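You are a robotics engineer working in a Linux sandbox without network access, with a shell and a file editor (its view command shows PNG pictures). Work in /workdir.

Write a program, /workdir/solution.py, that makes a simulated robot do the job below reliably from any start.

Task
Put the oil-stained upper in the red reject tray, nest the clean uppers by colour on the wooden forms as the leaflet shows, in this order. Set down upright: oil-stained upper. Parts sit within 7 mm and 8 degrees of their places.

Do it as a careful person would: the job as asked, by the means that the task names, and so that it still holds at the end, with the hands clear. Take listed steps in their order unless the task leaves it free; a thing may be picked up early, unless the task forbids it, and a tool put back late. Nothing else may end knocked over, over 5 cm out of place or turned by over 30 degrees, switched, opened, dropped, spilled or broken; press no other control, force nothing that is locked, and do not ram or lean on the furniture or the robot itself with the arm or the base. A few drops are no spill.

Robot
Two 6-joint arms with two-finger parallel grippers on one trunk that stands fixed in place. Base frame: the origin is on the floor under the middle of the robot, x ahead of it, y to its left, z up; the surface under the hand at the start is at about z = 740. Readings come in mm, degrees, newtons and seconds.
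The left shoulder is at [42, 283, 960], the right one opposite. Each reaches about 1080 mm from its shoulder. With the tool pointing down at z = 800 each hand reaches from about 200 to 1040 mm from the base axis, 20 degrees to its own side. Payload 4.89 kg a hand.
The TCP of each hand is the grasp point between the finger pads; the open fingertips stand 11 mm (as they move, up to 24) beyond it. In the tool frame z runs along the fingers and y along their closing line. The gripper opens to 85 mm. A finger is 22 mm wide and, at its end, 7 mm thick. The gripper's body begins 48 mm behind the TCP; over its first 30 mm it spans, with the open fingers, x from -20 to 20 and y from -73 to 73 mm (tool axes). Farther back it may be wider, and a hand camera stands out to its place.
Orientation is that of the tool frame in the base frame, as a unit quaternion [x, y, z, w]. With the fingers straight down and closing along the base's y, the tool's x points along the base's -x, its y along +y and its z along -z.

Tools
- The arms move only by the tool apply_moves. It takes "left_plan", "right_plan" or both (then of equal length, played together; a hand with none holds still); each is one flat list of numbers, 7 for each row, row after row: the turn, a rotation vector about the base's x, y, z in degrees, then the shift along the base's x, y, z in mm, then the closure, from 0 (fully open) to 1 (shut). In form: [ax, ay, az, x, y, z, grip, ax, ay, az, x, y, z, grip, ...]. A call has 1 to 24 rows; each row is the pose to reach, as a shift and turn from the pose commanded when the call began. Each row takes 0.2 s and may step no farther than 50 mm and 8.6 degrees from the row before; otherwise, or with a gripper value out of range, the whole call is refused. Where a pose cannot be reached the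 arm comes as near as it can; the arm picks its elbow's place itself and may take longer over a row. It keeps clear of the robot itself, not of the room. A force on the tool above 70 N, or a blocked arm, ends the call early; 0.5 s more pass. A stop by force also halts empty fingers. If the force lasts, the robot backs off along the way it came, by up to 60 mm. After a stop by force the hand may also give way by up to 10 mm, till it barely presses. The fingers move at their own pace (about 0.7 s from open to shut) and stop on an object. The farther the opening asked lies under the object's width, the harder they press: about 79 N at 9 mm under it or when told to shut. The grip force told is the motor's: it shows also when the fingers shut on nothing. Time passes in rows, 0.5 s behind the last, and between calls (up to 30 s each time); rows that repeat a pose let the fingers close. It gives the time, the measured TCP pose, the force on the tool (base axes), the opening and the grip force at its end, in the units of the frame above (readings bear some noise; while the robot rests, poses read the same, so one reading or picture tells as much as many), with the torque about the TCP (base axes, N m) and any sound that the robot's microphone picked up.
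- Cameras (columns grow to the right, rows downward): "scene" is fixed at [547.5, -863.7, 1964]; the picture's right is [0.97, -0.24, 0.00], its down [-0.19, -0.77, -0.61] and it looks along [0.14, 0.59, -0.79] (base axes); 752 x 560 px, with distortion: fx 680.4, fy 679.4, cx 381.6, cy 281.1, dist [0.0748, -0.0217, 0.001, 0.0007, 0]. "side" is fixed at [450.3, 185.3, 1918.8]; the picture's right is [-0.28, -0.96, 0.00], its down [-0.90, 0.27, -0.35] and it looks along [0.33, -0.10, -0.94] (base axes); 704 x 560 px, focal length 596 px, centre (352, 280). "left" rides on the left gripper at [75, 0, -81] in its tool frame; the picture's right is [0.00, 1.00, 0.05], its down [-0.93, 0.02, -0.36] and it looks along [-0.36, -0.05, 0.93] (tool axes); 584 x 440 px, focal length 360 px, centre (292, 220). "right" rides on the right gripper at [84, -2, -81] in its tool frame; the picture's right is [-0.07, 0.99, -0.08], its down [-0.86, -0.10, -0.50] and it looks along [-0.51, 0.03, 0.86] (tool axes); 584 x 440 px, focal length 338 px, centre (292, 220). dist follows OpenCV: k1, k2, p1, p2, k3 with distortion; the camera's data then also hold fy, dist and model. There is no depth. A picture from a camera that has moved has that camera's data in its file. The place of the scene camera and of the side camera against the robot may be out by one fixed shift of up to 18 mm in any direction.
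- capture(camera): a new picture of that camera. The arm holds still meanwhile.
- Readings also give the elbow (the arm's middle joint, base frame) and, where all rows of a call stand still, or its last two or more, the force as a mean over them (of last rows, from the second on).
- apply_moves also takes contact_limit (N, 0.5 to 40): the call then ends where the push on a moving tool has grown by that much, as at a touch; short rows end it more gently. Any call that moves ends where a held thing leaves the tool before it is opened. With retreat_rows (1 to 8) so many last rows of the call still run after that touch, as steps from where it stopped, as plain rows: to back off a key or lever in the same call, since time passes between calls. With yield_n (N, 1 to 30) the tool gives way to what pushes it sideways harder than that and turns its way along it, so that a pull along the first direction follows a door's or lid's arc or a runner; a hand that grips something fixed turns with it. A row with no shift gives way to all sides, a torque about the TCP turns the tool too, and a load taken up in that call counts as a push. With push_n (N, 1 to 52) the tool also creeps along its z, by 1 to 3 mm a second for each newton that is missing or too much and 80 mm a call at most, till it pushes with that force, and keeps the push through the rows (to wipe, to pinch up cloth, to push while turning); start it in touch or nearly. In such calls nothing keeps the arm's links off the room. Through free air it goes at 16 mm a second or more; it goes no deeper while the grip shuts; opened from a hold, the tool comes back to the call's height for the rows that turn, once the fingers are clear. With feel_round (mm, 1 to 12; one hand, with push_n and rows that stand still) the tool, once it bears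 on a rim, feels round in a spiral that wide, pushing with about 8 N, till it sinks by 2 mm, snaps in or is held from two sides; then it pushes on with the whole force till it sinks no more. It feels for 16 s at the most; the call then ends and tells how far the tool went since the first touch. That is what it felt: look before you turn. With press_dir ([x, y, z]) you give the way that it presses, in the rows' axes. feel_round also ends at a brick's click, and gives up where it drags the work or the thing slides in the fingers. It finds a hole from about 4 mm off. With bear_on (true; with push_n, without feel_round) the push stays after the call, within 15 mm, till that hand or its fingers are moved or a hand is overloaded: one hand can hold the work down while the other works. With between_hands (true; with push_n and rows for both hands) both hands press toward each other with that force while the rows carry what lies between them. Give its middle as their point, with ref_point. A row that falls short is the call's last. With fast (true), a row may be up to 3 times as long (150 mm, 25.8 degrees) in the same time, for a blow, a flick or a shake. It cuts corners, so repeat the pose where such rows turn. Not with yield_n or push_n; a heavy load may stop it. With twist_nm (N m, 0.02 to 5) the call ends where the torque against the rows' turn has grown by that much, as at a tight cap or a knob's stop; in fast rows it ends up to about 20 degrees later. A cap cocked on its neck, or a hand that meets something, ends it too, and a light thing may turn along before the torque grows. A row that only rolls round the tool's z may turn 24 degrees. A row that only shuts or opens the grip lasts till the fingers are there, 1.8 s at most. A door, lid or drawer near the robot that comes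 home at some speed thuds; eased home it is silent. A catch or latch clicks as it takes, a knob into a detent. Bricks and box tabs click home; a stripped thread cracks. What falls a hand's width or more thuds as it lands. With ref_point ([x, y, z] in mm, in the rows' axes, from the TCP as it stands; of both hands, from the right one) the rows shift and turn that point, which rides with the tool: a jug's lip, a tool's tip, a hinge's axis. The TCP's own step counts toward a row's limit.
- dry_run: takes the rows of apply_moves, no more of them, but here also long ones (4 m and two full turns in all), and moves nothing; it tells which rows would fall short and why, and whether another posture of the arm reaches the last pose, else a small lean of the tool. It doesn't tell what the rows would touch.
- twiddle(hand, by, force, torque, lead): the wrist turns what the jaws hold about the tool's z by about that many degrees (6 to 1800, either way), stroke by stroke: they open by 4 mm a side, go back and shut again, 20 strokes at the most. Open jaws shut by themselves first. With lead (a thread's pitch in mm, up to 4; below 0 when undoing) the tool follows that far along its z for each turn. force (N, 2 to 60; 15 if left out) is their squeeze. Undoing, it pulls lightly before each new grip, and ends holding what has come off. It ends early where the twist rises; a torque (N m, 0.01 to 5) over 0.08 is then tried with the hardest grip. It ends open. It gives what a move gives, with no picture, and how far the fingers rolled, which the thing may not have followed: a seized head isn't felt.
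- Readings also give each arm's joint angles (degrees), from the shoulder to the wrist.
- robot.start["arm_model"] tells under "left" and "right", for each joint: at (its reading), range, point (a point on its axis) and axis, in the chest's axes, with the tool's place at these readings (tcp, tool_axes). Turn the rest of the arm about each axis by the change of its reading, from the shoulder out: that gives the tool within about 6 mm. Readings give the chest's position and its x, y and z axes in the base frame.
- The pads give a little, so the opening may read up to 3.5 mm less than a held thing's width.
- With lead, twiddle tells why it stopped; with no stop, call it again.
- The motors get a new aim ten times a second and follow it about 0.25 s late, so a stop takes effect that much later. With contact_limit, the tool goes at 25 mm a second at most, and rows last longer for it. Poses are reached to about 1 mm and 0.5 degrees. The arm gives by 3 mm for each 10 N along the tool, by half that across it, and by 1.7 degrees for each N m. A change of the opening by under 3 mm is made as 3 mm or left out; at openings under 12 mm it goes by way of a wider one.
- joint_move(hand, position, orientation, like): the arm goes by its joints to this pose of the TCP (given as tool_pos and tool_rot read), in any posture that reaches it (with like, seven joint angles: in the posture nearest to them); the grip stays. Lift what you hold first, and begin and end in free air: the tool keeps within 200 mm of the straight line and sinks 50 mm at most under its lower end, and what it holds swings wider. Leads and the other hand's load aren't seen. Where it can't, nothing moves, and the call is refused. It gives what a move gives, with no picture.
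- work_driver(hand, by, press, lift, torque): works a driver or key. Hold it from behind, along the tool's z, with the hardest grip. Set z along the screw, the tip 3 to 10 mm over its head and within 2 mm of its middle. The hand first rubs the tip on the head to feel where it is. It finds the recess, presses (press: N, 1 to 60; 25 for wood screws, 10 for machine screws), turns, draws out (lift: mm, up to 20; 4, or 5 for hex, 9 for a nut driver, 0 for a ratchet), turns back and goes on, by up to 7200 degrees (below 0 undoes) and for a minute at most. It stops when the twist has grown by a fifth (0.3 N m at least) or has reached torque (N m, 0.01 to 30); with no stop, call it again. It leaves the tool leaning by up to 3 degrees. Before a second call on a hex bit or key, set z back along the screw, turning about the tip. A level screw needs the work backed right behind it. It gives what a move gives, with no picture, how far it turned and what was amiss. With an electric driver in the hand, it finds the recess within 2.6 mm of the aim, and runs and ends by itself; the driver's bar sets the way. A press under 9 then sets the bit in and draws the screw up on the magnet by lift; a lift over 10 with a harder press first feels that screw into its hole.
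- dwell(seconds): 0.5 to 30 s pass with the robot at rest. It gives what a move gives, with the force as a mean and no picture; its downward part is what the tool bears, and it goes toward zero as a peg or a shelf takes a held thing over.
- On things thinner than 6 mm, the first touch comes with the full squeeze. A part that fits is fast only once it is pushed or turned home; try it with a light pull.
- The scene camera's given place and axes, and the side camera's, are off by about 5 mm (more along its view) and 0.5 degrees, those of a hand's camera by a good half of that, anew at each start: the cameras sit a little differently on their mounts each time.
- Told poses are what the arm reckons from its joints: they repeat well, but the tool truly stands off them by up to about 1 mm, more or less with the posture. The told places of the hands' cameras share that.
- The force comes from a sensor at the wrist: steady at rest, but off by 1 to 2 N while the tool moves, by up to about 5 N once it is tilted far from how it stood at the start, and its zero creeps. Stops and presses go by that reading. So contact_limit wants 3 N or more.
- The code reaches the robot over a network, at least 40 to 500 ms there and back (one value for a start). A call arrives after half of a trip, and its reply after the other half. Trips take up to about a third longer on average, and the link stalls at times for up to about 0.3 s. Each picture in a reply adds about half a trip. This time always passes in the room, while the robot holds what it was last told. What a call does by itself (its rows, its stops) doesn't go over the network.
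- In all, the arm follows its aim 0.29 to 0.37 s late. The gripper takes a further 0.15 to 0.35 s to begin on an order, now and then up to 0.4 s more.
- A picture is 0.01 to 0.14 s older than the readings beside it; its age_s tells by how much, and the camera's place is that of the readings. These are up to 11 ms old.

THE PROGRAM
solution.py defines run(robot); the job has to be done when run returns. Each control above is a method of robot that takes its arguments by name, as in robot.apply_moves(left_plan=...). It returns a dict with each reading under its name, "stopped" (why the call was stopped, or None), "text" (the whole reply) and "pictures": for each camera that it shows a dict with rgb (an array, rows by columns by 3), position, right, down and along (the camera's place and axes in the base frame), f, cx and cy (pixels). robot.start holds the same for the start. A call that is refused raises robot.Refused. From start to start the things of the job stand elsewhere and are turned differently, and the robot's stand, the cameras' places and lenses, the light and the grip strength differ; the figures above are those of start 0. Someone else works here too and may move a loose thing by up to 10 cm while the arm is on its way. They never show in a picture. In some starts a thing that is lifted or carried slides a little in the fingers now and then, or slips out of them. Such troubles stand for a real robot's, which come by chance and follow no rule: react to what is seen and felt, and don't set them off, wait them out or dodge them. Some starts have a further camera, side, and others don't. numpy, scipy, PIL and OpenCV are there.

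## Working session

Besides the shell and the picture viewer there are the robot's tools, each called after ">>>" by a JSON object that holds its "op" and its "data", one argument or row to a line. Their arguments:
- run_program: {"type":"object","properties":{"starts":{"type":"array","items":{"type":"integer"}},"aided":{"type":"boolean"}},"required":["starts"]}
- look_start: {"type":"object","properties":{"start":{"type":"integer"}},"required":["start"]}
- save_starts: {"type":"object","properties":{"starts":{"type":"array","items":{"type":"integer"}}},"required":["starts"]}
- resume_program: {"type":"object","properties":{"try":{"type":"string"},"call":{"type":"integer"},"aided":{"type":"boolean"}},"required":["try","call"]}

Start 0 reads:
time_s: 0.0
left_tool_pos: [513.2, 225.1, 1084.5]
left_tool_rot: [-0.001, 1.0, 0.0, 0.0]
left_contact_force: [0.0, 0.0, 0.0]
left_torque: [0.0, 0.0, 0.0]
left_grip_width: 85.2
left_finger_force: 0.1
left_joint angles: [7.5, -1.7, 0.0, 100.3, 98.6, 90.0, 7.6]
left_elbow: [47.1, 415.0, 1385.3]
right_tool_pos: [561.0, -291.6, 1067.2]
right_tool_rot: [0.0, 1.0, 0.0, -0.001]
right_contact_force: [0.0, 0.0, 0.0]
right_torque: [0.0, 0.0, 0.0]
right_grip_width: 85.2
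right_finger_force: 0.0
right_joint angles: [-0.7, 2.0, 0.0, 99.1, 101.0, 90.0, -0.7]
right_elbow: [75.1, -413.0, 1384.9]
chest position: [-0.0, 0.0, 959.9]
chest axes: [[1.0, 0.0002, 0.0], [-0.0002, 1.0, 0.0], [0.0, 0.0, 1.0]]
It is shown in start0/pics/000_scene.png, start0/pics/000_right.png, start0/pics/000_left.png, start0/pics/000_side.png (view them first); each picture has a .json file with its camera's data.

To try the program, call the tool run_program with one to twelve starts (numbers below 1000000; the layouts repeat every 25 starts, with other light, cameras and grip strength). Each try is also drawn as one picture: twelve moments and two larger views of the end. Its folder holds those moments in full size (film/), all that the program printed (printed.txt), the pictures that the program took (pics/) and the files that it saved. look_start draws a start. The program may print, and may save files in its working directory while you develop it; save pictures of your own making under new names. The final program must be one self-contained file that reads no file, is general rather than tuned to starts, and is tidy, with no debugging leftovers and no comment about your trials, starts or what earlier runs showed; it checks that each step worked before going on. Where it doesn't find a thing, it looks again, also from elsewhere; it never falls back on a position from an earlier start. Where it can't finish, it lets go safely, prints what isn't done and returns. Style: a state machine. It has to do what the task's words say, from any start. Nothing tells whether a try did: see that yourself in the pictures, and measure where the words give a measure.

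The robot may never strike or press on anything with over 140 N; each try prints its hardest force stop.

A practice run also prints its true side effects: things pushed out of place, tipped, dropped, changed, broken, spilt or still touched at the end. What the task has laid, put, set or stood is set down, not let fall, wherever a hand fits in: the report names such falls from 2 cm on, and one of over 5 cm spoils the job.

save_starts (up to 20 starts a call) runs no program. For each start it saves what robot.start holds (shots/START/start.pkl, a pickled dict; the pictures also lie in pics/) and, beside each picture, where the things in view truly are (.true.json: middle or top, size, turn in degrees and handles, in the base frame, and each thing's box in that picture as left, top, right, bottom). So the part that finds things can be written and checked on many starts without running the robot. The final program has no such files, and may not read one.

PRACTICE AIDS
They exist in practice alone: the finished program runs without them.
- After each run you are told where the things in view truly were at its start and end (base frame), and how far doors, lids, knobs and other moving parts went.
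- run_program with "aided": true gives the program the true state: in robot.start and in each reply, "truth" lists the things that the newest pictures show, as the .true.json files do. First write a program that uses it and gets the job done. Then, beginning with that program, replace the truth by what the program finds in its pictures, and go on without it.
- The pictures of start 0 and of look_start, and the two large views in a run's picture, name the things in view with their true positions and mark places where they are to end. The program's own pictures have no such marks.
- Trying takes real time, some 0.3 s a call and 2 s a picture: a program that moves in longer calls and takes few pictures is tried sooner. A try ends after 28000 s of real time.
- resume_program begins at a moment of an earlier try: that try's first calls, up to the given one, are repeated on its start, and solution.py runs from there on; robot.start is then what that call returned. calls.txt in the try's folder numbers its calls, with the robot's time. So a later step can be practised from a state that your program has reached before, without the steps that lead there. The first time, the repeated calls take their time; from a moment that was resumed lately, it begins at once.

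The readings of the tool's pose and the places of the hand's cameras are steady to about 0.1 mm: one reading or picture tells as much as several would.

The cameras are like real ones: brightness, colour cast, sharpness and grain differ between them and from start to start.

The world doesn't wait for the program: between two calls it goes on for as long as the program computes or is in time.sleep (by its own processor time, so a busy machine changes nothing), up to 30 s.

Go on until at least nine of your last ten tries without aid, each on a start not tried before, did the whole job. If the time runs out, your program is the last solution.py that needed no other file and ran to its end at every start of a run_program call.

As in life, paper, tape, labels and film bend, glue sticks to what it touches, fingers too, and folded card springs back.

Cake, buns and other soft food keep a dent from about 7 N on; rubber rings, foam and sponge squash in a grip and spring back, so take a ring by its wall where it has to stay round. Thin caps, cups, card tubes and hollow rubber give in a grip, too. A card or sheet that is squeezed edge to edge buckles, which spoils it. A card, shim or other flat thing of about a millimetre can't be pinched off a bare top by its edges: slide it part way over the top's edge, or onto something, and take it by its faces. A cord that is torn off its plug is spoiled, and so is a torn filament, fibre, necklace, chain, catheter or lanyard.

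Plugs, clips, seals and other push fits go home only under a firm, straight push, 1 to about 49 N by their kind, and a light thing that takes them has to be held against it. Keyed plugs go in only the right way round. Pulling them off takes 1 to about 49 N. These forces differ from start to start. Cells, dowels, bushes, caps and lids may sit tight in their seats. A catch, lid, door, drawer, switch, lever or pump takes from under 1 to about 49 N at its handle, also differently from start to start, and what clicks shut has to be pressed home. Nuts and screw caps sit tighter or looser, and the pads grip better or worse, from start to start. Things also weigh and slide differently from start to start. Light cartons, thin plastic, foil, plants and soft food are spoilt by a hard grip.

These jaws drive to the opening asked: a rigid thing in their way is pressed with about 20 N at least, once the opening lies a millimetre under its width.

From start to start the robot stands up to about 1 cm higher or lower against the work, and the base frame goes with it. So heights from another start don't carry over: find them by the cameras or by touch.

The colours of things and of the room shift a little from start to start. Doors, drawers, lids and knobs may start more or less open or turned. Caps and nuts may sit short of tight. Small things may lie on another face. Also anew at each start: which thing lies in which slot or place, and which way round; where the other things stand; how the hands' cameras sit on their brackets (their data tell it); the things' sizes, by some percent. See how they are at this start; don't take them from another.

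```bash
cd /workdir; ls -laR . | head -50; cat start0/pics/*.json; nproc; python3 -V
```

```text
.:
total 16
drwxr-xr-x  4 agent agent 4096 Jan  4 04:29 .
drwxr-xr-x 22 root  root  4096 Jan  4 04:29 ..
drwxr-xr-x  2 agent agent 4096 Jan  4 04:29 pics
drwxr-xr-x  3 agent agent 4096 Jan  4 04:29 start0

./pics:
total 8
drwxr-xr-x 2 agent agent 4096 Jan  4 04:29 .
drwxr-xr-x 4 agent agent 4096 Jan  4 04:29 ..

./start0:
total 12
drwxr-xr-x 3 agent agent 4096 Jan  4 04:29 .
drwxr-xr-x 4 agent agent 4096 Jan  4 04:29 ..
drwxr-xr-x 2 agent agent 4096 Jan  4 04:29 pics

./start0/pics:
total 1708
drwxr-xr-x 2 agent agent   4096 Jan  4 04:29 .
drwxr-xr-x 3 agent agent   4096 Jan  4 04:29 ..
-rw-r--r-- 1 agent agent    198 Jan  1  1970 000_left.json
-rw-r--r-- 1 agent agent 349169 Jan  1  1970 000_left.png
-rw-r--r-- 1 agent agent    193 Jan  1  1970 000_right.json
-rw-r--r-- 1 agent agent 304887 Jan  1  1970 000_right.png
-rw-r--r-- 1 agent agent    274 Jan  1  1970 000_scene.json
-rw-r--r-- 1 agent agent 548119 Jan  1  1970 000_scene.png
-rw-r--r-- 1 agent agent    196 Jan  1  1970 000_side.json
-rw-r--r-- 1 agent agent 515502 Jan  1  1970 000_side.png
{"position": [437.7, 224.5, 1165.0], "right": [-0.0019, 0.9987, -0.0507], "down": [0.9323, 0.0202, 0.3612], "along": [0.3617, -0.0467, -0.9311], "f": 360.4, "cx": 292.0, "cy": 220.0, "age_s": 0.114}{"position": [478.2, -294.1, 1149.2], "right": [0.074, 0.9941, 0.0791], "down": [0.8586, -0.104, 0.502], "along": [0.5073, 0.0308, -0.8612], "f": 338.4, "cx": 292.0, "cy": 220.0, "age_s": 0.09}{"position": [547.5, -863.7, 1964.0], "right": [0.9718, -0.2359, 0.0], "down": [-0.1873, -0.7718, -0.6077], "along": [0.1433, 0.5905, -0.7942], "f": 680.4, "cx": 381.6, "cy": 281.1, "fy": 679.4, "dist": [0.0748, -0.0217, 0.001, 0.0007, 0], "model":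 "radial", "age_s": 0.115}{"position": [450.3, 185.3, 1918.8], "right": [-0.2826, -0.9592, 0.0], "down": [-0.8996, 0.2651, -0.3469], "along": [0.3328, -0.0981, -0.9379], "f": 596.2, "cx": 352.0, "cy": 280.0, "age_s": 0.09}2
Python 3.13.15
```

View /workdir/start0/pics/000_scene.png

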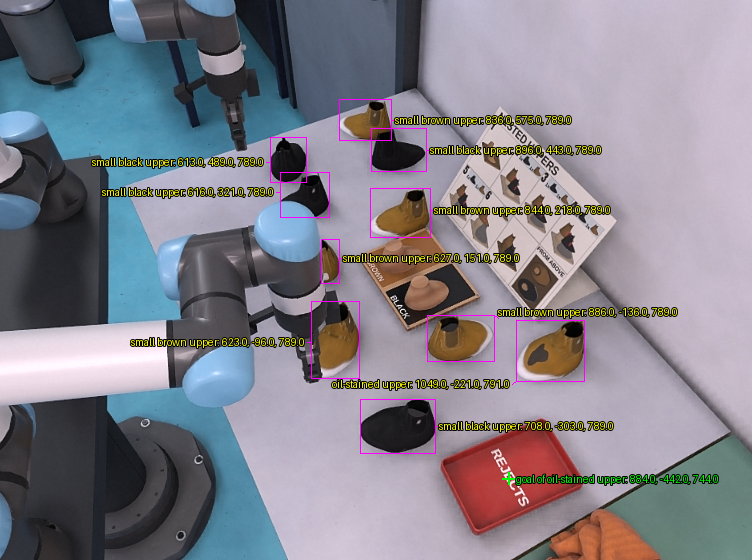

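View /workdir/start0/pics/000_side.png

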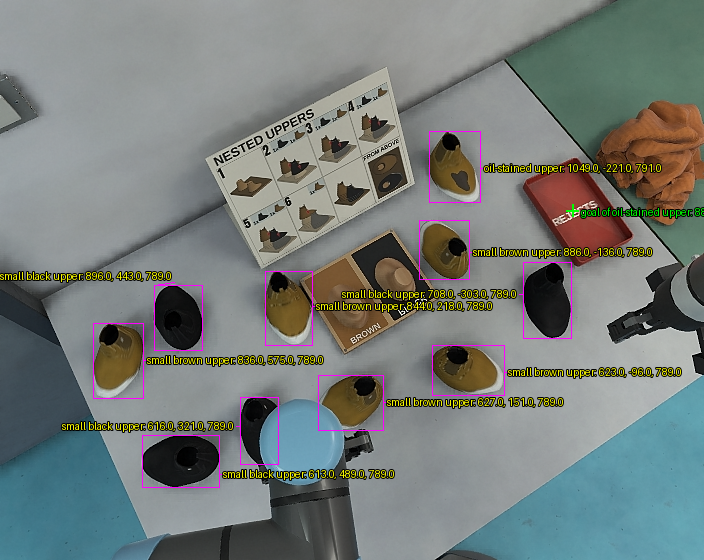

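View /workdir/start0/pics/000_left.png

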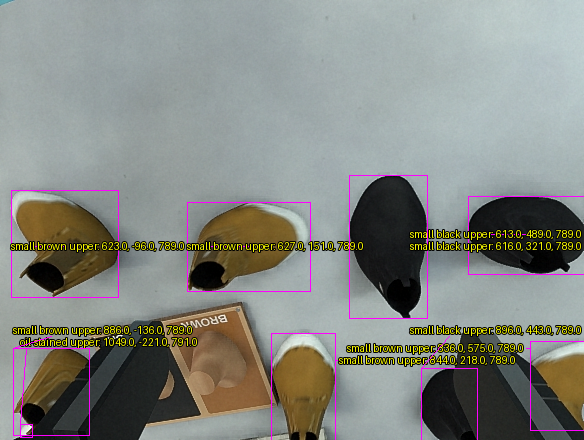

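View /workdir/start0/pics/000_right.png

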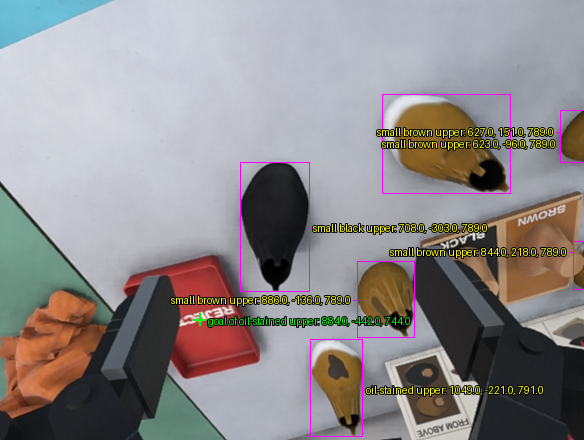

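>>> {"op": "save_starts", "data": {
  "starts": [0,1,2,3,4,5,6,7,8,9,10,11]
}}

```text
shots/0: start.pkl, pics/000_scene.true.json, pics/000_right.true.json, pics/000_left.true.json, pics/000_side.true.json
shots/1: start.pkl, pics/000_scene.true.json, pics/000_right.true.json, pics/000_left.true.json, pics/000_side.true.json
shots/2: start.pkl, pics/000_scene.true.json, pics/000_right.true.json, pics/000_left.true.json, pics/000_side.true.json
shots/3: start.pkl, pics/000_scene.true.json, pics/000_right.true.json, pics/000_left.true.json, pics/000_side.true.json
shots/4: start.pkl, pics/000_scene.true.json, pics/000_right.true.json, pics/000_left.true.json, pics/000_side.true.json
shots/5: start.pkl, pics/000_scene.true.json, pics/000_right.true.json, pics/000_left.true.json, pics/000_side.true.json
shots/6: start.pkl, pics/000_scene.true.json, pics/000_right.true.json, pics/000_left.true.json, pics/000_side.true.json
shots/7: start.pkl, pics/000_scene.true.json, pics/000_right.true.json, pics/000_left.true.json, pics/000_side.true.json
shots/8: start.pkl, pics/000_scene.true.json, pics/000_right.true.json, pics/000_left.true.json, pics/000_side.true.json
shots/9: start.pkl, pics/000_scene.true.json, pics/000_right.true.json, pics/000_left.true.json, pics/000_side.true.json
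shots/10: start.pkl, pics/000_scene.true.json, pics/000_right.true.json, pics/000_left.true.json, pics/000_side.true.json
shots/11: start.pkl, pics/000_scene.true.json, pics/000_right.true.json, pics/000_left.true.json, pics/000_side.true.json
```

```bash
cd /workdir; ls -R shots | head -40; ls pics | head; pip list 2>/dev/null; free -g
```

```text
shots:
0
1
10
11
2
3
4
5
6
7
8
9

shots/0:
pics
start.pkl

shots/0/pics:
000_left.json
000_left.png
000_left.true.json
000_right.json
000_right.png
000_right.true.json
000_scene.json
000_scene.png
000_scene.true.json
000_side.json
000_side.png
000_side.true.json

shots/1:
pics
start.pkl

shots/1/pics:
000_left.json
000_left.png
000_left.true.json
               total        used        free      shared  buff/cache   available
Mem:               3           0           3           0           0           3
Swap:              0           0           0
```

```bash
cd /workdir; cat shots/0/pics/000_scene.true.json; echo; python3 -c "
import pickle
s=pickle.load(open('shots/0/start.pkl','rb'))
for k,v in s.items():
    if k!='pictures': print(k, ':', v)
for k,v in s['pictures'].items(): print(k, {a:(b if a!='rgb' else b.shape) for a,b in v.items()})
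import cv2, scipy, numpy; print(cv2.__version__, scipy.__version__, numpy.__version__)
"; python3 -c "import matplotlib" ; python3 -c "import sklearn"; python3 -c "import numba"; which gcc
```

```text
{"time_s": 0.0, "things": [{"name": "oil-stained upper", "centre": [1049.0, -221.0, 791.0], "size": [154.0, 96.0, 101.0], "yaw": -165.0, "tilt": 0, "foot_top_z": [740.0, 841.0], "box": [516, 320, 584, 381]}, {"name": "red reject tray", "top": [884.0, -442.0, 744.0], "size": [131.0, 212.0], "yaw": 100.0}, {"name": "small brown upper", "centre": [623.0, -96.0, 789.0], "size": [149.0, 94.0, 97.0], "yaw": -127.0, "tilt": 0, "foot_top_z": [740.0, 837.0], "box": [311, 301, 359, 378]}, {"name": "small brown upper", "centre": [844.0, 218.0, 789.0], "size": [149.0, 94.0, 97.0], "yaw": -178.0, "tilt": 0, "foot_top_z": [740.0, 837.0], "box": [370, 188, 430, 237]}, {"name": "small brown upper", "centre": [886.0, -136.0, 789.0], "size": [149.0, 94.0, 97.0], "yaw": 8.0, "tilt": 0, "foot_top_z": [740.0, 837.0], "box": [427, 315, 494, 361]}, {"name": "small brown upper", "centre": [627.0, 151.0, 789.0], "size": [149.0, 94.0, 97.0], "yaw": 103.0, "tilt": 0, "foot_top_z": [740.0, 837.0], "box": [321, 239, 339, 283]}, {"name": "small brown upper", "centre": [836.0, 575.0, 789.0], "size": [149.0, 94.0, 97.0], "yaw": 148.0, "tilt": 0, "foot_top_z": [740.0, 837.0], "box": [339, 99, 391, 140]}, {"name": "small black upper", "centre": [896.0, 443.0, 789.0], "size": [149.0, 94.0, 97.0], "yaw": 7.0, "tilt": 0, "foot_top_z": [740.0, 837.0], "box": [371, 128, 426, 171]}, {"name": "small black upper", "centre": [613.0, 489.0, 789.0], "size": [149.0, 94.0, 97.0], "yaw": 74.0, "tilt": 0, "foot_top_z": [740.0, 837.0], "box": [270, 137, 306, 182]}, {"name": "small black upper", "centre": [616.0, 321.0, 789.0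], "size": [149.0, 94.0, 97.0], "yaw": -176.0, "tilt": 0, "foot_top_z": [740.0, 837.0], "box": [280, 172, 329, 217]}, {"name": "small black upper", "centre": [708.0, -303.0, 789.0], "size": [149.0, 94.0, 97.0], "yaw": 170.0, "tilt": 0, "foot_top_z": [740.0, 837.0], "box": [360, 399, 435, 453]}]}
stopped : None
text : time_s: 0.0
left_tool_pos: [513.2, 225.1, 1084.5]
left_tool_rot: [-0.001, 1.0, 0.0, 0.0]
left_contact_force: [0.0, 0.0, 0.0]
left_torque: [0.0, 0.0, 0.0]
left_grip_width: 85.2
left_finger_force: 0.1
left_joint angles: [7.5, -1.7, 0.0, 100.3, 98.6, 90.0, 7.6]
left_elbow: [47.1, 415.0, 1385.3]
right_tool_pos: [561.0, -291.6, 1067.2]
right_tool_rot: [0.0, 1.0, 0.0, -0.001]
right_contact_force: [0.0, 0.0, 0.0]
right_torque: [0.0, 0.0, 0.0]
right_grip_width: 85.2
right_finger_force: 0.0
right_joint angles: [-0.7, 2.0, 0.0, 99.1, 101.0, 90.0, -0.7]
right_elbow: [75.1, -413.0, 1384.9]
chest position: [-0.0, 0.0, 959.9]
chest axes: [[1.0, 0.0002, 0.0], [-0.0002, 1.0, 0.0], [0.0, 0.0, 1.0]]
time_s : 0.0
left_tool_pos : [513.2, 225.1, 1084.5]
left_tool_rot : [-0.001, 1.0, 0.0, 0.0]
left_contact_force : [0.0, 0.0, 0.0]
left_torque : [0.0, 0.0, 0.0]
left_grip_width : 85.2
left_finger_force : 0.1
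left_joint angles : [7.5, -1.7, 0.0, 100.3, 98.6, 90.0, 7.6]
left_elbow : [47.1, 415.0, 1385.3]
right_tool_pos : [561.0, -291.6, 1067.2]
right_tool_rot : [0.0, 1.0, 0.0, -0.001]
right_contact_force : [0.0, 0.0, 0.0]
right_torque : [0.0, 0.0, 0.0]
right_grip_width : 85.2
right_finger_force : 0.0
right_joint angles : [-0.7, 2.0, 0.0, 99.1, 101.0, 90.0, -0.7]
right_elbow : [75.1, -413.0, 1384.9]
chest position : [-0.0, 0.0, 959.9]
chest axes : [[1.0, 0.0002, 0.0], [-0.0002, 1.0, 0.0], [0.0, 0.0, 1.0]]
arm_model : {'left': {'at': [7.52, -1.69, 0.0, 100.25, 98.56, 90.01, 7.56], 'range': [[-170.0, 170.0], [-95.0, 112.0], [0.0, 0.0], [2.0, 164.0], [-66.0, 273.0], [-170.0, 170.0], [-175.0, 175.0]], 'point': [[60.0, 420.0, 0.0], [41.9, 283.2, 0.0], [41.9, 283.2, 0.0], [46.6, 414.7, 424.8], [430.9, 364.0, 366.5], [414.3, 238.1, 366.5], [513.5, 225.0, 266.5]], 'axis': [[0.0, 0.0, -1.0], [0.1308, 0.9914, 0.0], [0.0, 0.0, 0.0], [0.1308, 0.9914, 0.0], [-0.1308, -0.9914, 0.0], [0.9914, -0.1308, -0.0001], [0.0001, -0.0002, 1.0]], 'slides': [False, False, False, False, False, False, False], 'tcp': [513.4, 225.0, 124.4], 'tool_axes': [[-1.0, -0.0007, 0.0001], [-0.0007, 1.0, 0.0002], [-0.0001, 0.0002, -1.0]]}, 'right': {'at': [-0.66, 2.02, 0.0, 99.07, 101.03, 89.96, -0.7], 'range': [[-170.0, 170.0], [-95.0, 112.0], [0.0, 0.0], [2.0, 164.0], [-66.0, 273.0], [-170.0, 170.0], [-175.0, 175.0]], 'point': [[60.0, -420.0, 0.0], [61.6, -282.0, 0.0], [61.6, -282.0, 0.0], [75.1, -413.2, 424.7], [459.7, -417.6, 349.3], [461.2, -290.6, 349.3], [561.1, -291.7, 249.2]], 'axis': [[0.0, 0.0, 1.0], [0.0115, 0.9999, 0.0], [0.0, 0.0, 0.0], [0.0115, 0.9999, 0.0], [-0.0115, -0.9999, 0.0], [-0.9999, 0.0115, 0.001], [-0.001, 0.0007, -1.0]], 'slides': [False, False, False, False, False, False, False], 'tcp': [560.9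, -291.6, 107.2], 'tool_axes': [[-1.0, -0.0006, 0.001], [-0.0006, 1.0, 0.0007], [-0.001, 0.0007, -1.0]]}}
scene {'position': array([ 547.5, -863.7, 1964. ]), 'right': array([ 0.9718, -0.2359,  0.    ]), 'down': array([-0.1873, -0.7718, -0.6077]), 'along': array([ 0.1433,  0.5905, -0.7942]), 'f': 680.4, 'cx': 381.6, 'cy': 281.1, 'fy': 679.4, 'dist': array([ 0.0748, -0.0217,  0.001 ,  0.0007,  0.    ]), 'model': 'radial', 'age_s': 0.115, 'rgb': (560, 752, 3)}
right {'position': array([ 478.2, -294.1, 1149.2]), 'right': array([0.074 , 0.9941, 0.0791]), 'down': array([ 0.8586, -0.104 ,  0.502 ]), 'along': array([ 0.5073,  0.0308, -0.8612]), 'f': 338.4, 'cx': 292.0, 'cy': 220.0, 'age_s': 0.09, 'rgb': (440, 584, 3)}
left {'position': array([ 437.7,  224.5, 1165. ]), 'right': array([-0.0019,  0.9987, -0.0507]), 'down': array([0.9323, 0.0202, 0.3612]), 'along': array([ 0.3617, -0.0467, -0.9311]), 'f': 360.4, 'cx': 292.0, 'cy': 220.0, 'age_s': 0.114, 'rgb': (440, 584, 3)}
side {'position': array([ 450.3,  185.3, 1918.8]), 'right': array([-0.2826, -0.9592,  0.    ]), 'down': array([-0.8996,  0.2651, -0.3469]), 'along': array([ 0.3328, -0.0981, -0.9379]), 'f': 596.2, 'cx': 352.0, 'cy': 280.0, 'age_s': 0.09, 'rgb': (560, 704, 3)}
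4.12.0 1.16.1 2.3.5Traceback (most recent call last):
  File "<string>", line 1, in <module>
    import matplotlib
ModuleNotFoundError: No module named 'matplotlib'
Traceback (most recent call last):
  File "<string>", line 1, in <module>
    import sklearn
ModuleNotFoundError: No module named 'sklearn'
Traceback (most recent call last):
  File "<string>", line 1, in <module>
    import numba
ModuleNotFoundError: No module named 'numba'
which: no gcc in (/usr/local/sbin:/usr/local/bin:/usr/sbin:/usr/bin:/sbin:/bin)
```

```bash
cd /workdir; python3 -c "
from PIL import Image
im=Image.open('shots/0/pics/000_side.png').crop((190,50,470,370)).resize((1120,1280),Image.LANCZOS); im.save('/tmp/a.png')
"
```

```text
(no output)
```

View /tmp/a.png

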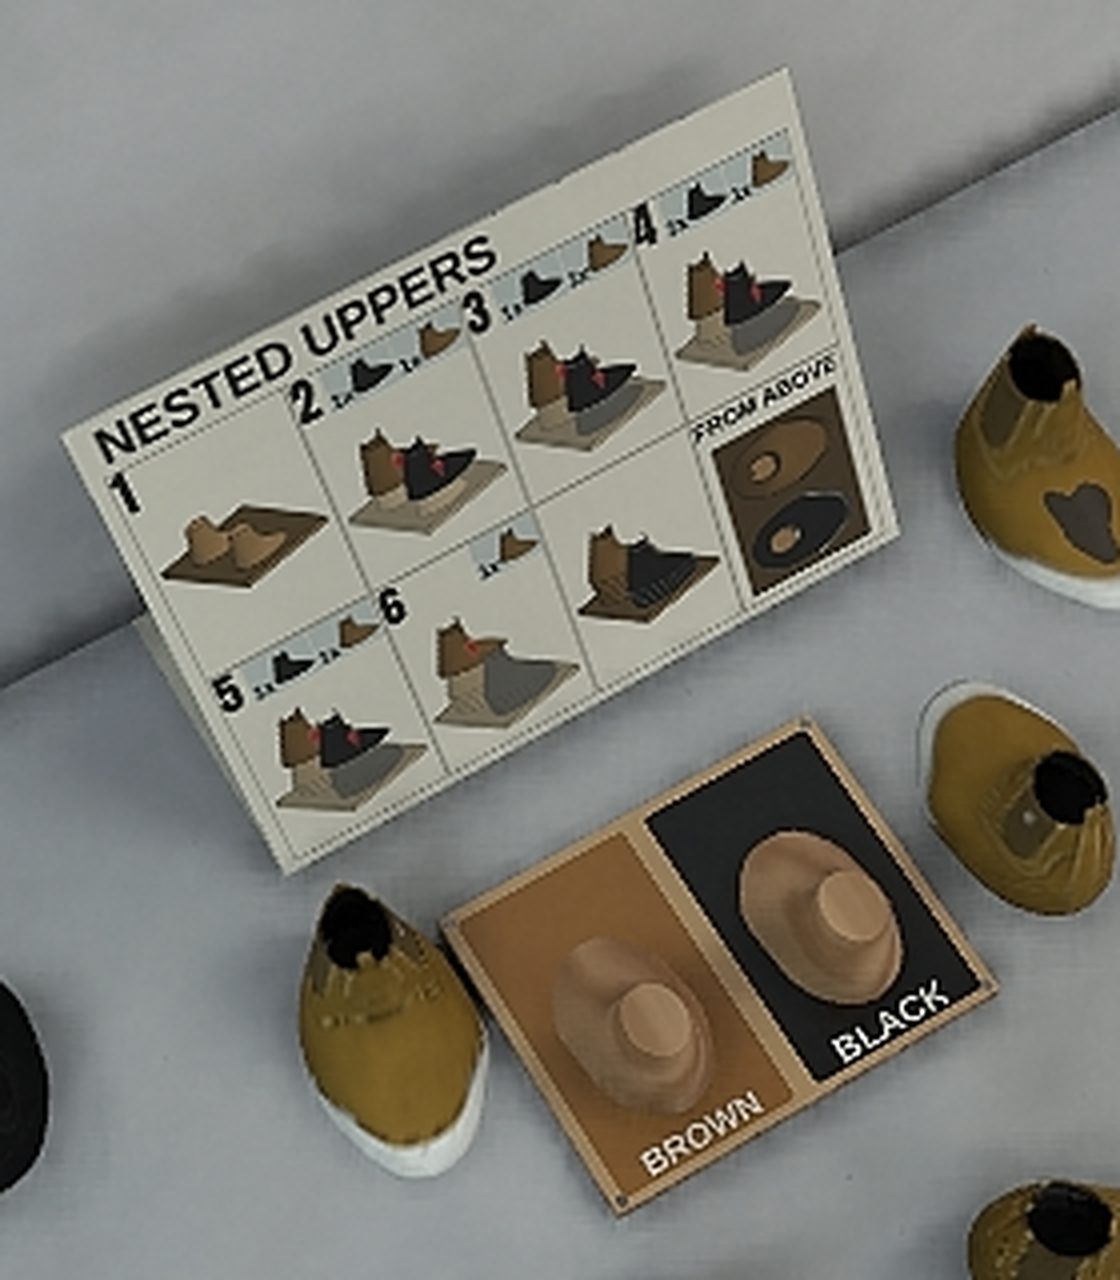

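```bash
cd /workdir; cat > mont.py <<'E'
import sys
from PIL import Image, ImageDraw
def mont(files,out,cols=2,scale=1.0,labels=None):
    ims=[Image.open(f).convert('RGB') if isinstance(f,str) else Image.fromarray(f) for f in files]
    w=int(max(i.width for i in ims)*scale);h=int(max(i.height for i in ims)*scale)
    rows=(len(ims)+cols-1)//cols
    M=Image.new('RGB',(w*cols,h*rows))
    for k,i in enumerate(ims):
        i=i.resize((int(i.width*scale),int(i.height*scale)),Image.LANCZOS)
        if labels: ImageDraw.Draw(i).text((3,3),str(labels[k]),fill=(255,255,0))
        M.paste(i,((k%cols)*w,(k//cols)*h))
    M.save(out)
if __name__=='__main__':
    mont(sys.argv[4:],sys.argv[1],int(sys.argv[2]),float(sys.argv[3]),sys.argv[4:])
E
python3 mont.py /tmp/a.png 2 1 shots/{1,2,3,4,5,6}/pics/000_side.png; python3 mont.py /tmp/b.png 2 1 shots/{1,2,3,4,5,6}/pics/000_scene.png
```

```text
(no output)
```

View /tmp/a.png

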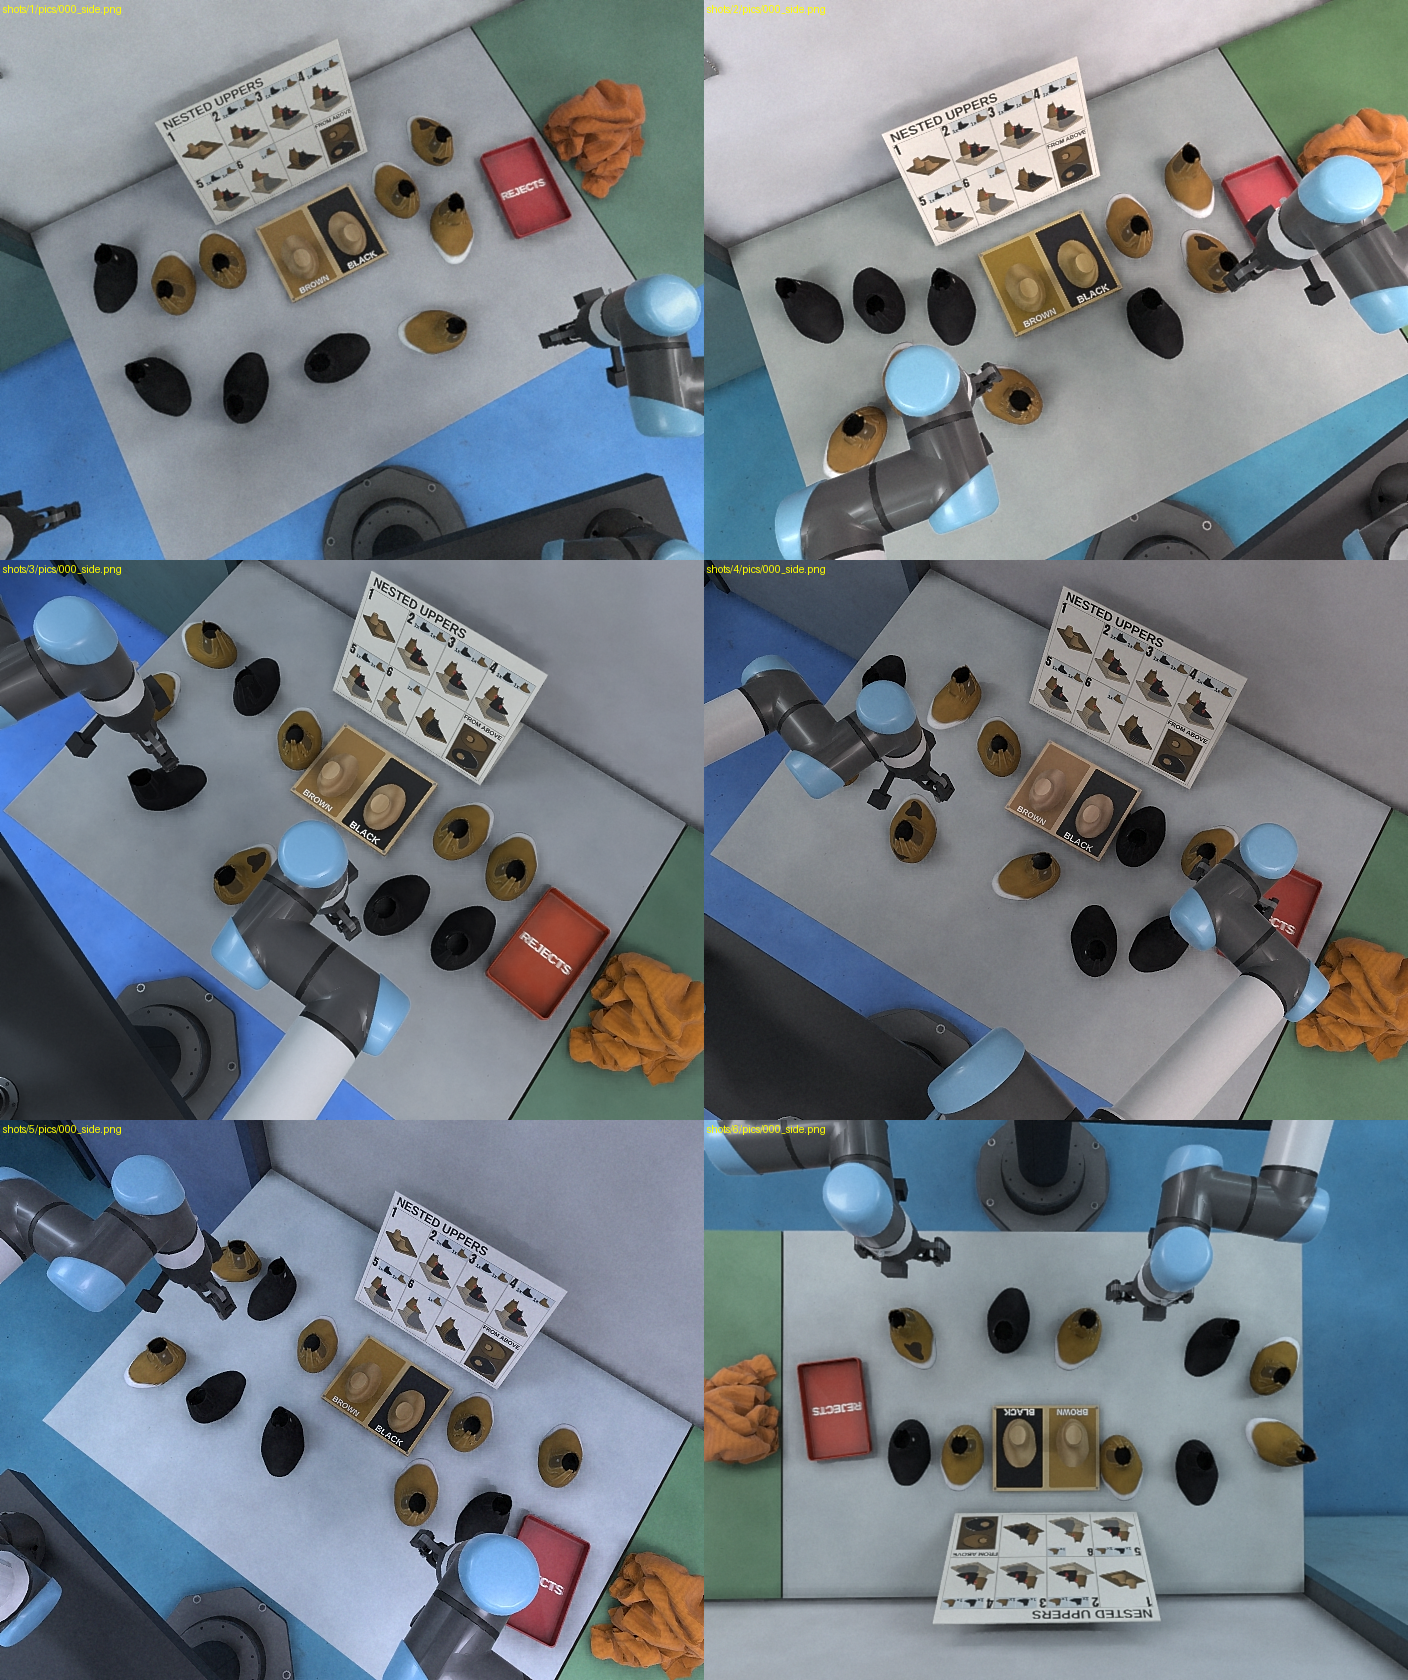

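View /tmp/b.png

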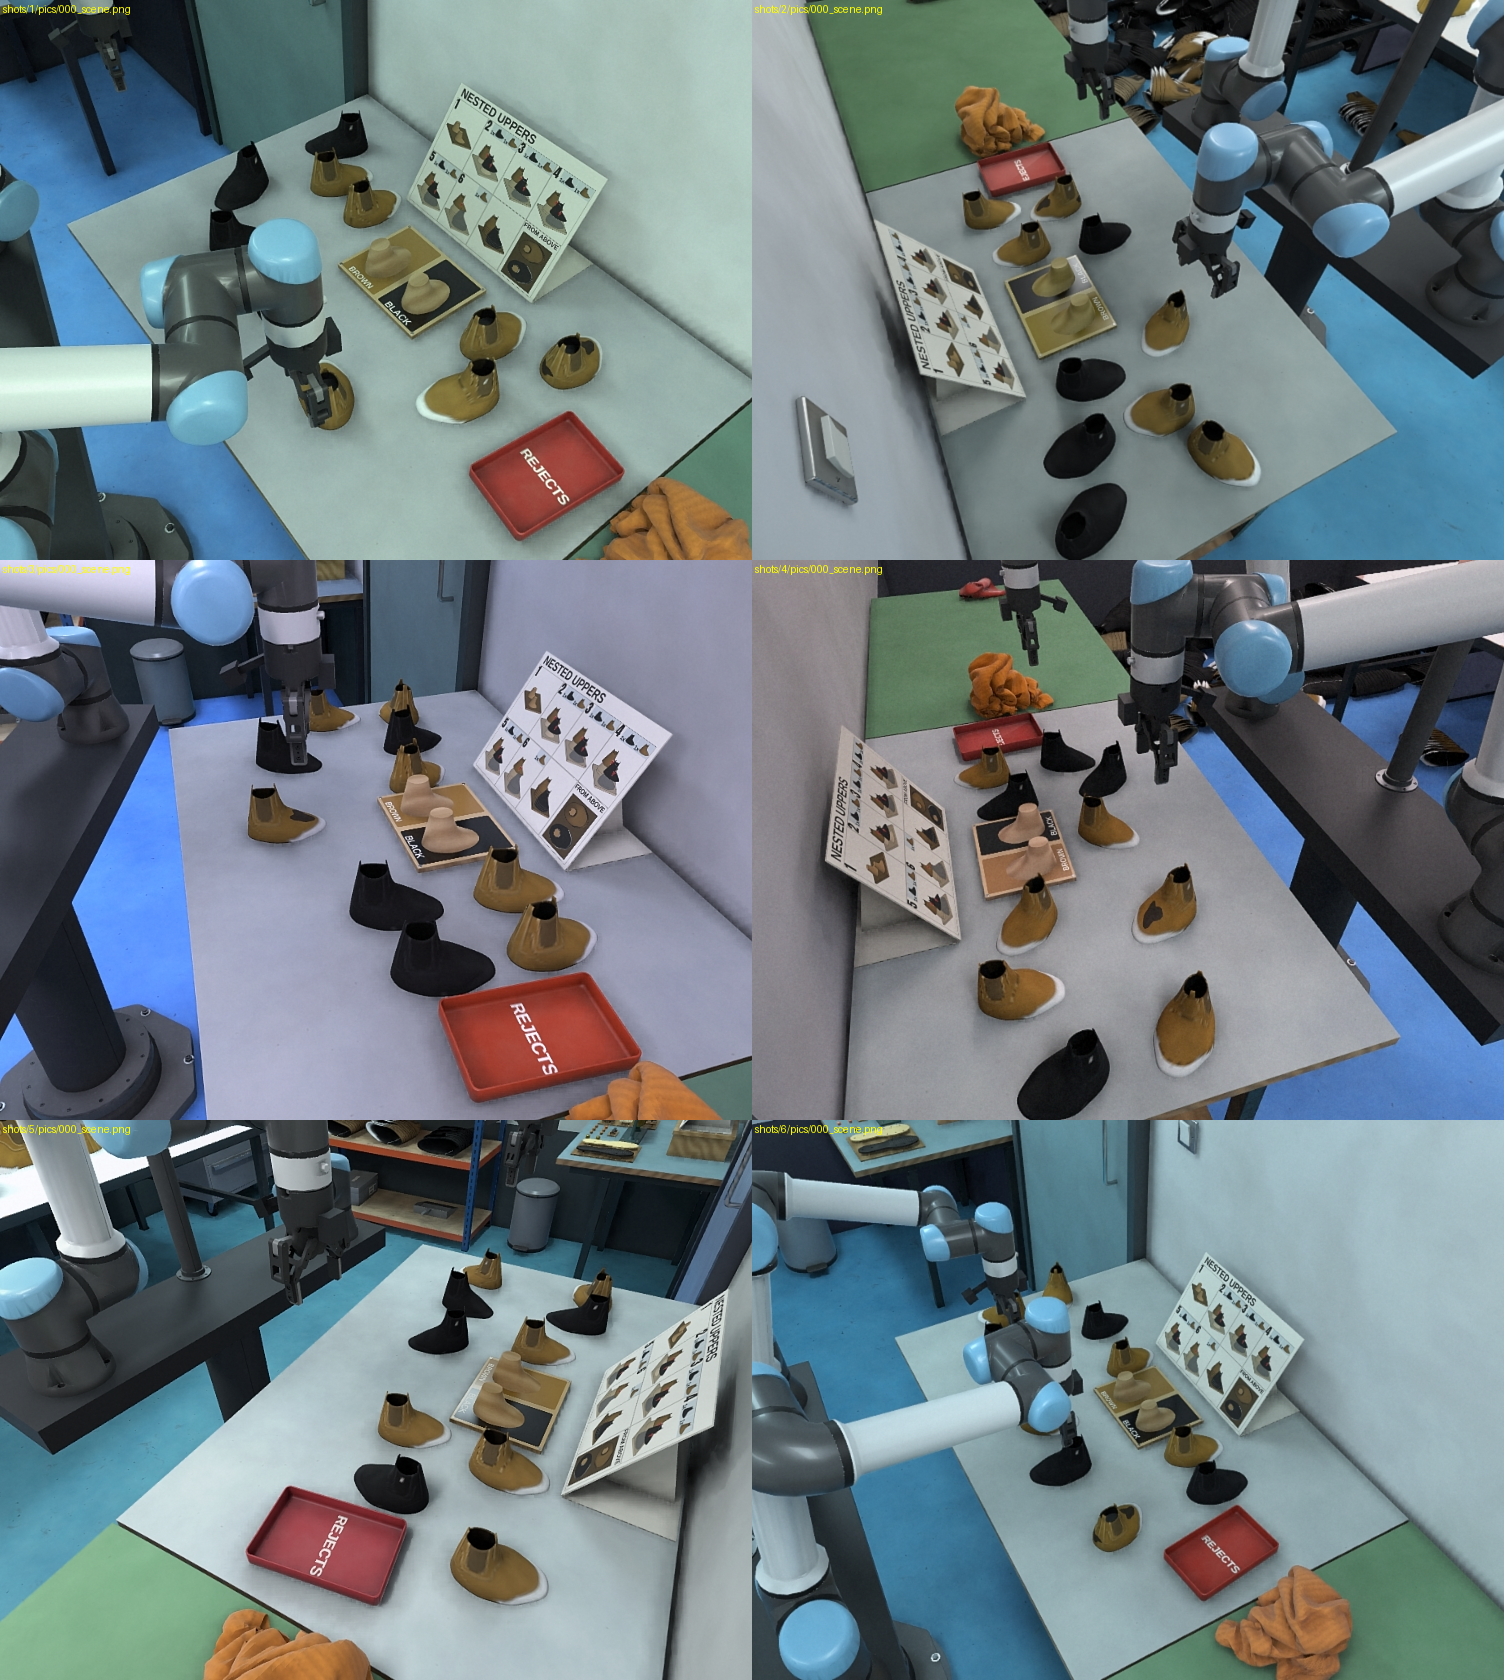

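>>> {"op": "save_starts", "data": {
  "starts": [12,13,14,15,16,17,18,19,20,21,22,23,24]
}}

```text
shots/12: start.pkl, pics/000_scene.true.json, pics/000_right.true.json, pics/000_left.true.json, pics/000_side.true.json
shots/13: start.pkl, pics/000_scene.true.json, pics/000_right.true.json, pics/000_left.true.json, pics/000_side.true.json
shots/14: start.pkl, pics/000_scene.true.json, pics/000_right.true.json, pics/000_left.true.json, pics/000_side.true.json
shots/15: start.pkl, pics/000_scene.true.json, pics/000_right.true.json, pics/000_left.true.json, pics/000_side.true.json
shots/16: start.pkl, pics/000_scene.true.json, pics/000_right.true.json, pics/000_left.true.json, pics/000_side.true.json
shots/17: start.pkl, pics/000_scene.true.json, pics/000_right.true.json, pics/000_left.true.json, pics/000_side.true.json
shots/18: start.pkl, pics/000_scene.true.json, pics/000_right.true.json, pics/000_left.true.json, pics/000_side.true.json
shots/19: start.pkl, pics/000_scene.true.json, pics/000_right.true.json, pics/000_left.true.json, pics/000_side.true.json
shots/20: start.pkl, pics/000_scene.true.json, pics/000_right.true.json, pics/000_left.true.json, pics/000_side.true.json
shots/21: start.pkl, pics/000_scene.true.json, pics/000_right.true.json, pics/000_left.true.json, pics/000_side.true.json
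shots/22: start.pkl, pics/000_scene.true.json, pics/000_right.true.json, pics/000_left.true.json, pics/000_side.true.json
shots/23: start.pkl, pics/000_scene.true.json, pics/000_right.true.json, pics/000_left.true.json, pics/000_side.true.json
shots/24: start.pkl, pics/000_scene.true.json, pics/000_right.true.json, pics/000_left.true.json, pics/000_side.true.json
```

```bash
cd /workdir; cat > tr.py <<'E'
import json,glob,pickle
def truth(n):
    T={}
    for f in glob.glob(f'shots/{n}/pics/*.true.json'):
        for t in json.load(open(f))['things']:
            T[(t['name'],tuple(t.get('centre',t.get('top'))))]=t
    return list(T.values())
def start(n): return pickle.load(open(f'shots/{n}/start.pkl','rb'))
if __name__=='__main__':
  for n in range(25):
    s=start(n);T=truth(n)
    print(n,list(s['pictures']),s['left_tool_pos'],s['right_tool_pos'],s['left_tool_rot'],s['right_tool_rot'],len(T))
    print('   ',' '.join(f"{ {'oil-stained upper':'OIL','red reject tray':'TRAY','small brown upper':'b','small black upper':'k'}.get(t['name'],t['name'])}({t.get('centre',t.get('top'))[0]:.0f},{t.get('centre',t.get('top'))[1]:.0f},{t['yaw']:.0f})" for t in T))
    print('   ',{(t['name'][:9],tuple(t['size']),tuple(t.get('foot_top_z',[]))) for t in T})
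E
python3 tr.py
```

```text
0 ['scene', 'right', 'left', 'side'] [513.2, 225.1, 1084.5] [561.0, -291.6, 1067.2] [-0.001, 1.0, 0.0, 0.0] [0.0, 1.0, 0.0, -0.001] 11
    OIL(1049,-221,-165) TRAY(884,-442,100) b(623,-96,-127) b(844,218,-178) b(886,-136,8) b(627,151,103) b(836,575,148) k(896,443,7) k(613,489,74) k(616,321,-176) k(708,-303,170)
    {('small bro', (149.0, 94.0, 97.0), (740.0, 837.0)), ('red rejec', (131.0, 212.0), ()), ('small bla', (149.0, 94.0, 97.0), (740.0, 837.0)), ('oil-stain', (154.0, 96.0, 101.0), (740.0, 841.0))}
1 ['scene', 'right', 'left', 'side'] [436.3, 545.4, 1018.3] [485.6, -379.8, 1041.3] [0.0, 1.0, 0.0, 0.0] [-0.001, 1.0, 0.0, 0.0] 11
    OIL(1032,-338,18) TRAY(844,-514,95) b(791,-317,168) b(874,220,15) b(928,-219,13) b(850,338,-2) b(578,-201,76) k(891,465,155) k(625,410,-150) k(572,233,-26) k(581,21,-80)
    {('small bla', (160.0, 101.0, 104.0), (738.0, 842.0)), ('small bro', (160.0, 101.0, 104.0), (737.0, 842.0)), ('red rejec', (131.0, 211.0), ()), ('oil-stain', (154.0, 96.0, 101.0), (738.0, 838.0)), ('small bla', (160.0, 101.0, 104.0), (737.0, 842.0)), ('small bro', (160.0, 101.0, 104.0), (738.0, 842.0))}
2 ['scene', 'right', 'left', 'side'] [630.0, 145.8, 1016.7] [545.3, -342.4, 1067.5] [0.001, 1.0, 0.0, 0.002] [0.0, 1.0, 0.0, 0.0] 12
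    OIL(642,-424,-3) TRAY(646,-604,80) b(636,82,20) b(718,378,111) b(798,-328,-19) b(797,-494,168) b(769,234,-23) k(996,325,-171) k(945,204,-4) k(847,86,157) k(589,-248,177) TRAY(646,-604,-100)
    {('red rejec', (143.0, 227.0, 30.0), (736.0, 765.0)), ('oil-stain', (158.0, 98.0, 103.0), (736.0, 839.0)), ('red rejec', (134.0, 217.0), ()), ('small bla', (157.0, 99.0, 102.0), (736.0, 838.0)), ('small bro', (157.0, 99.0, 102.0), (736.0, 838.0))}
3 ['scene', 'right', 'left', 'side'] [520.5, 208.2, 1126.1] [575.8, -144.0, 1047.7] [0.0, 1.0, 0.0, 0.0] [0.0, 1.0, -0.001, 0.0] 11
    OIL(520,67,8) TRAY(878,-444,100) b(795,242,45) b(601,536,17) b(928,-150,3) b(952,-272,23) b(779,571,97) k(715,-180,-1) k(774,-316,2) k(506,329,-19) k(800,409,30)
    {('small bro', (160.0, 101.0, 105.0), (749.0, 853.0)), ('red rejec', (134.0, 216.0), ()), ('oil-stain', (157.0, 98.0, 103.0), (749.0, 852.0)), ('small bla', (160.0, 101.0, 105.0), (749.0, 853.0))}
4 ['scene', 'right', 'left', 'side'] [551.3, 101.9, 1049.8] [655.5, -452.4, 1018.5] [0.0, 1.0, 0.0, 0.0] [0.0, 1.0, 0.0, 0.0] 13Traceback (most recent call last):
  File "/workdir/tr.py", line 13, in <module>
    print('   ',' '.join(f"{ {'oil-stained upper':'OIL','red reject tray':'TRAY','small brown upper':'b','small black upper':'k'}.get(t['name'],t['name'])}({t.get('centre',t.get('top'))[0]:.0f},{t.get('centre',t.get('top'))[1]:.0f},{t['yaw']:.0f})" for t in T))
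                ~~~~~~~~^^^^^^^^^^^^^^^^^^^^^^^^^^^^^^^^^^^^^^^^^^^^^^^^^^^^^^^^^^^^^^^^^^^^^^^^^^^^^^^^^^^^^^^^^^^^^^^^^^^^^^^^^^^^^^^^^^^^^^^^^^^^^^^^^^^^^^^^^^^^^^^^^^^^^^^^^^^^^^^^^^^^^^^^^^^^^^^^^^^^^^^^^^^^^^^^^^^^^^^^^^^^^^^^^^^^^^^^^^^^^^^^^^^^^^^^^^^^
  File "/workdir/tr.py", line 13, in <genexpr>
    print('   ',' '.join(f"{ {'oil-stained upper':'OIL','red reject tray':'TRAY','small brown upper':'b','small black upper':'k'}.get(t['name'],t['name'])}({t.get('centre',t.get('top'))[0]:.0f},{t.get('centre',t.get('top'))[1]:.0f},{t['yaw']:.0f})" for t in T))
                                                                                                                                                                                                                                         ~^^^^^^^
KeyError: 'yaw'
```

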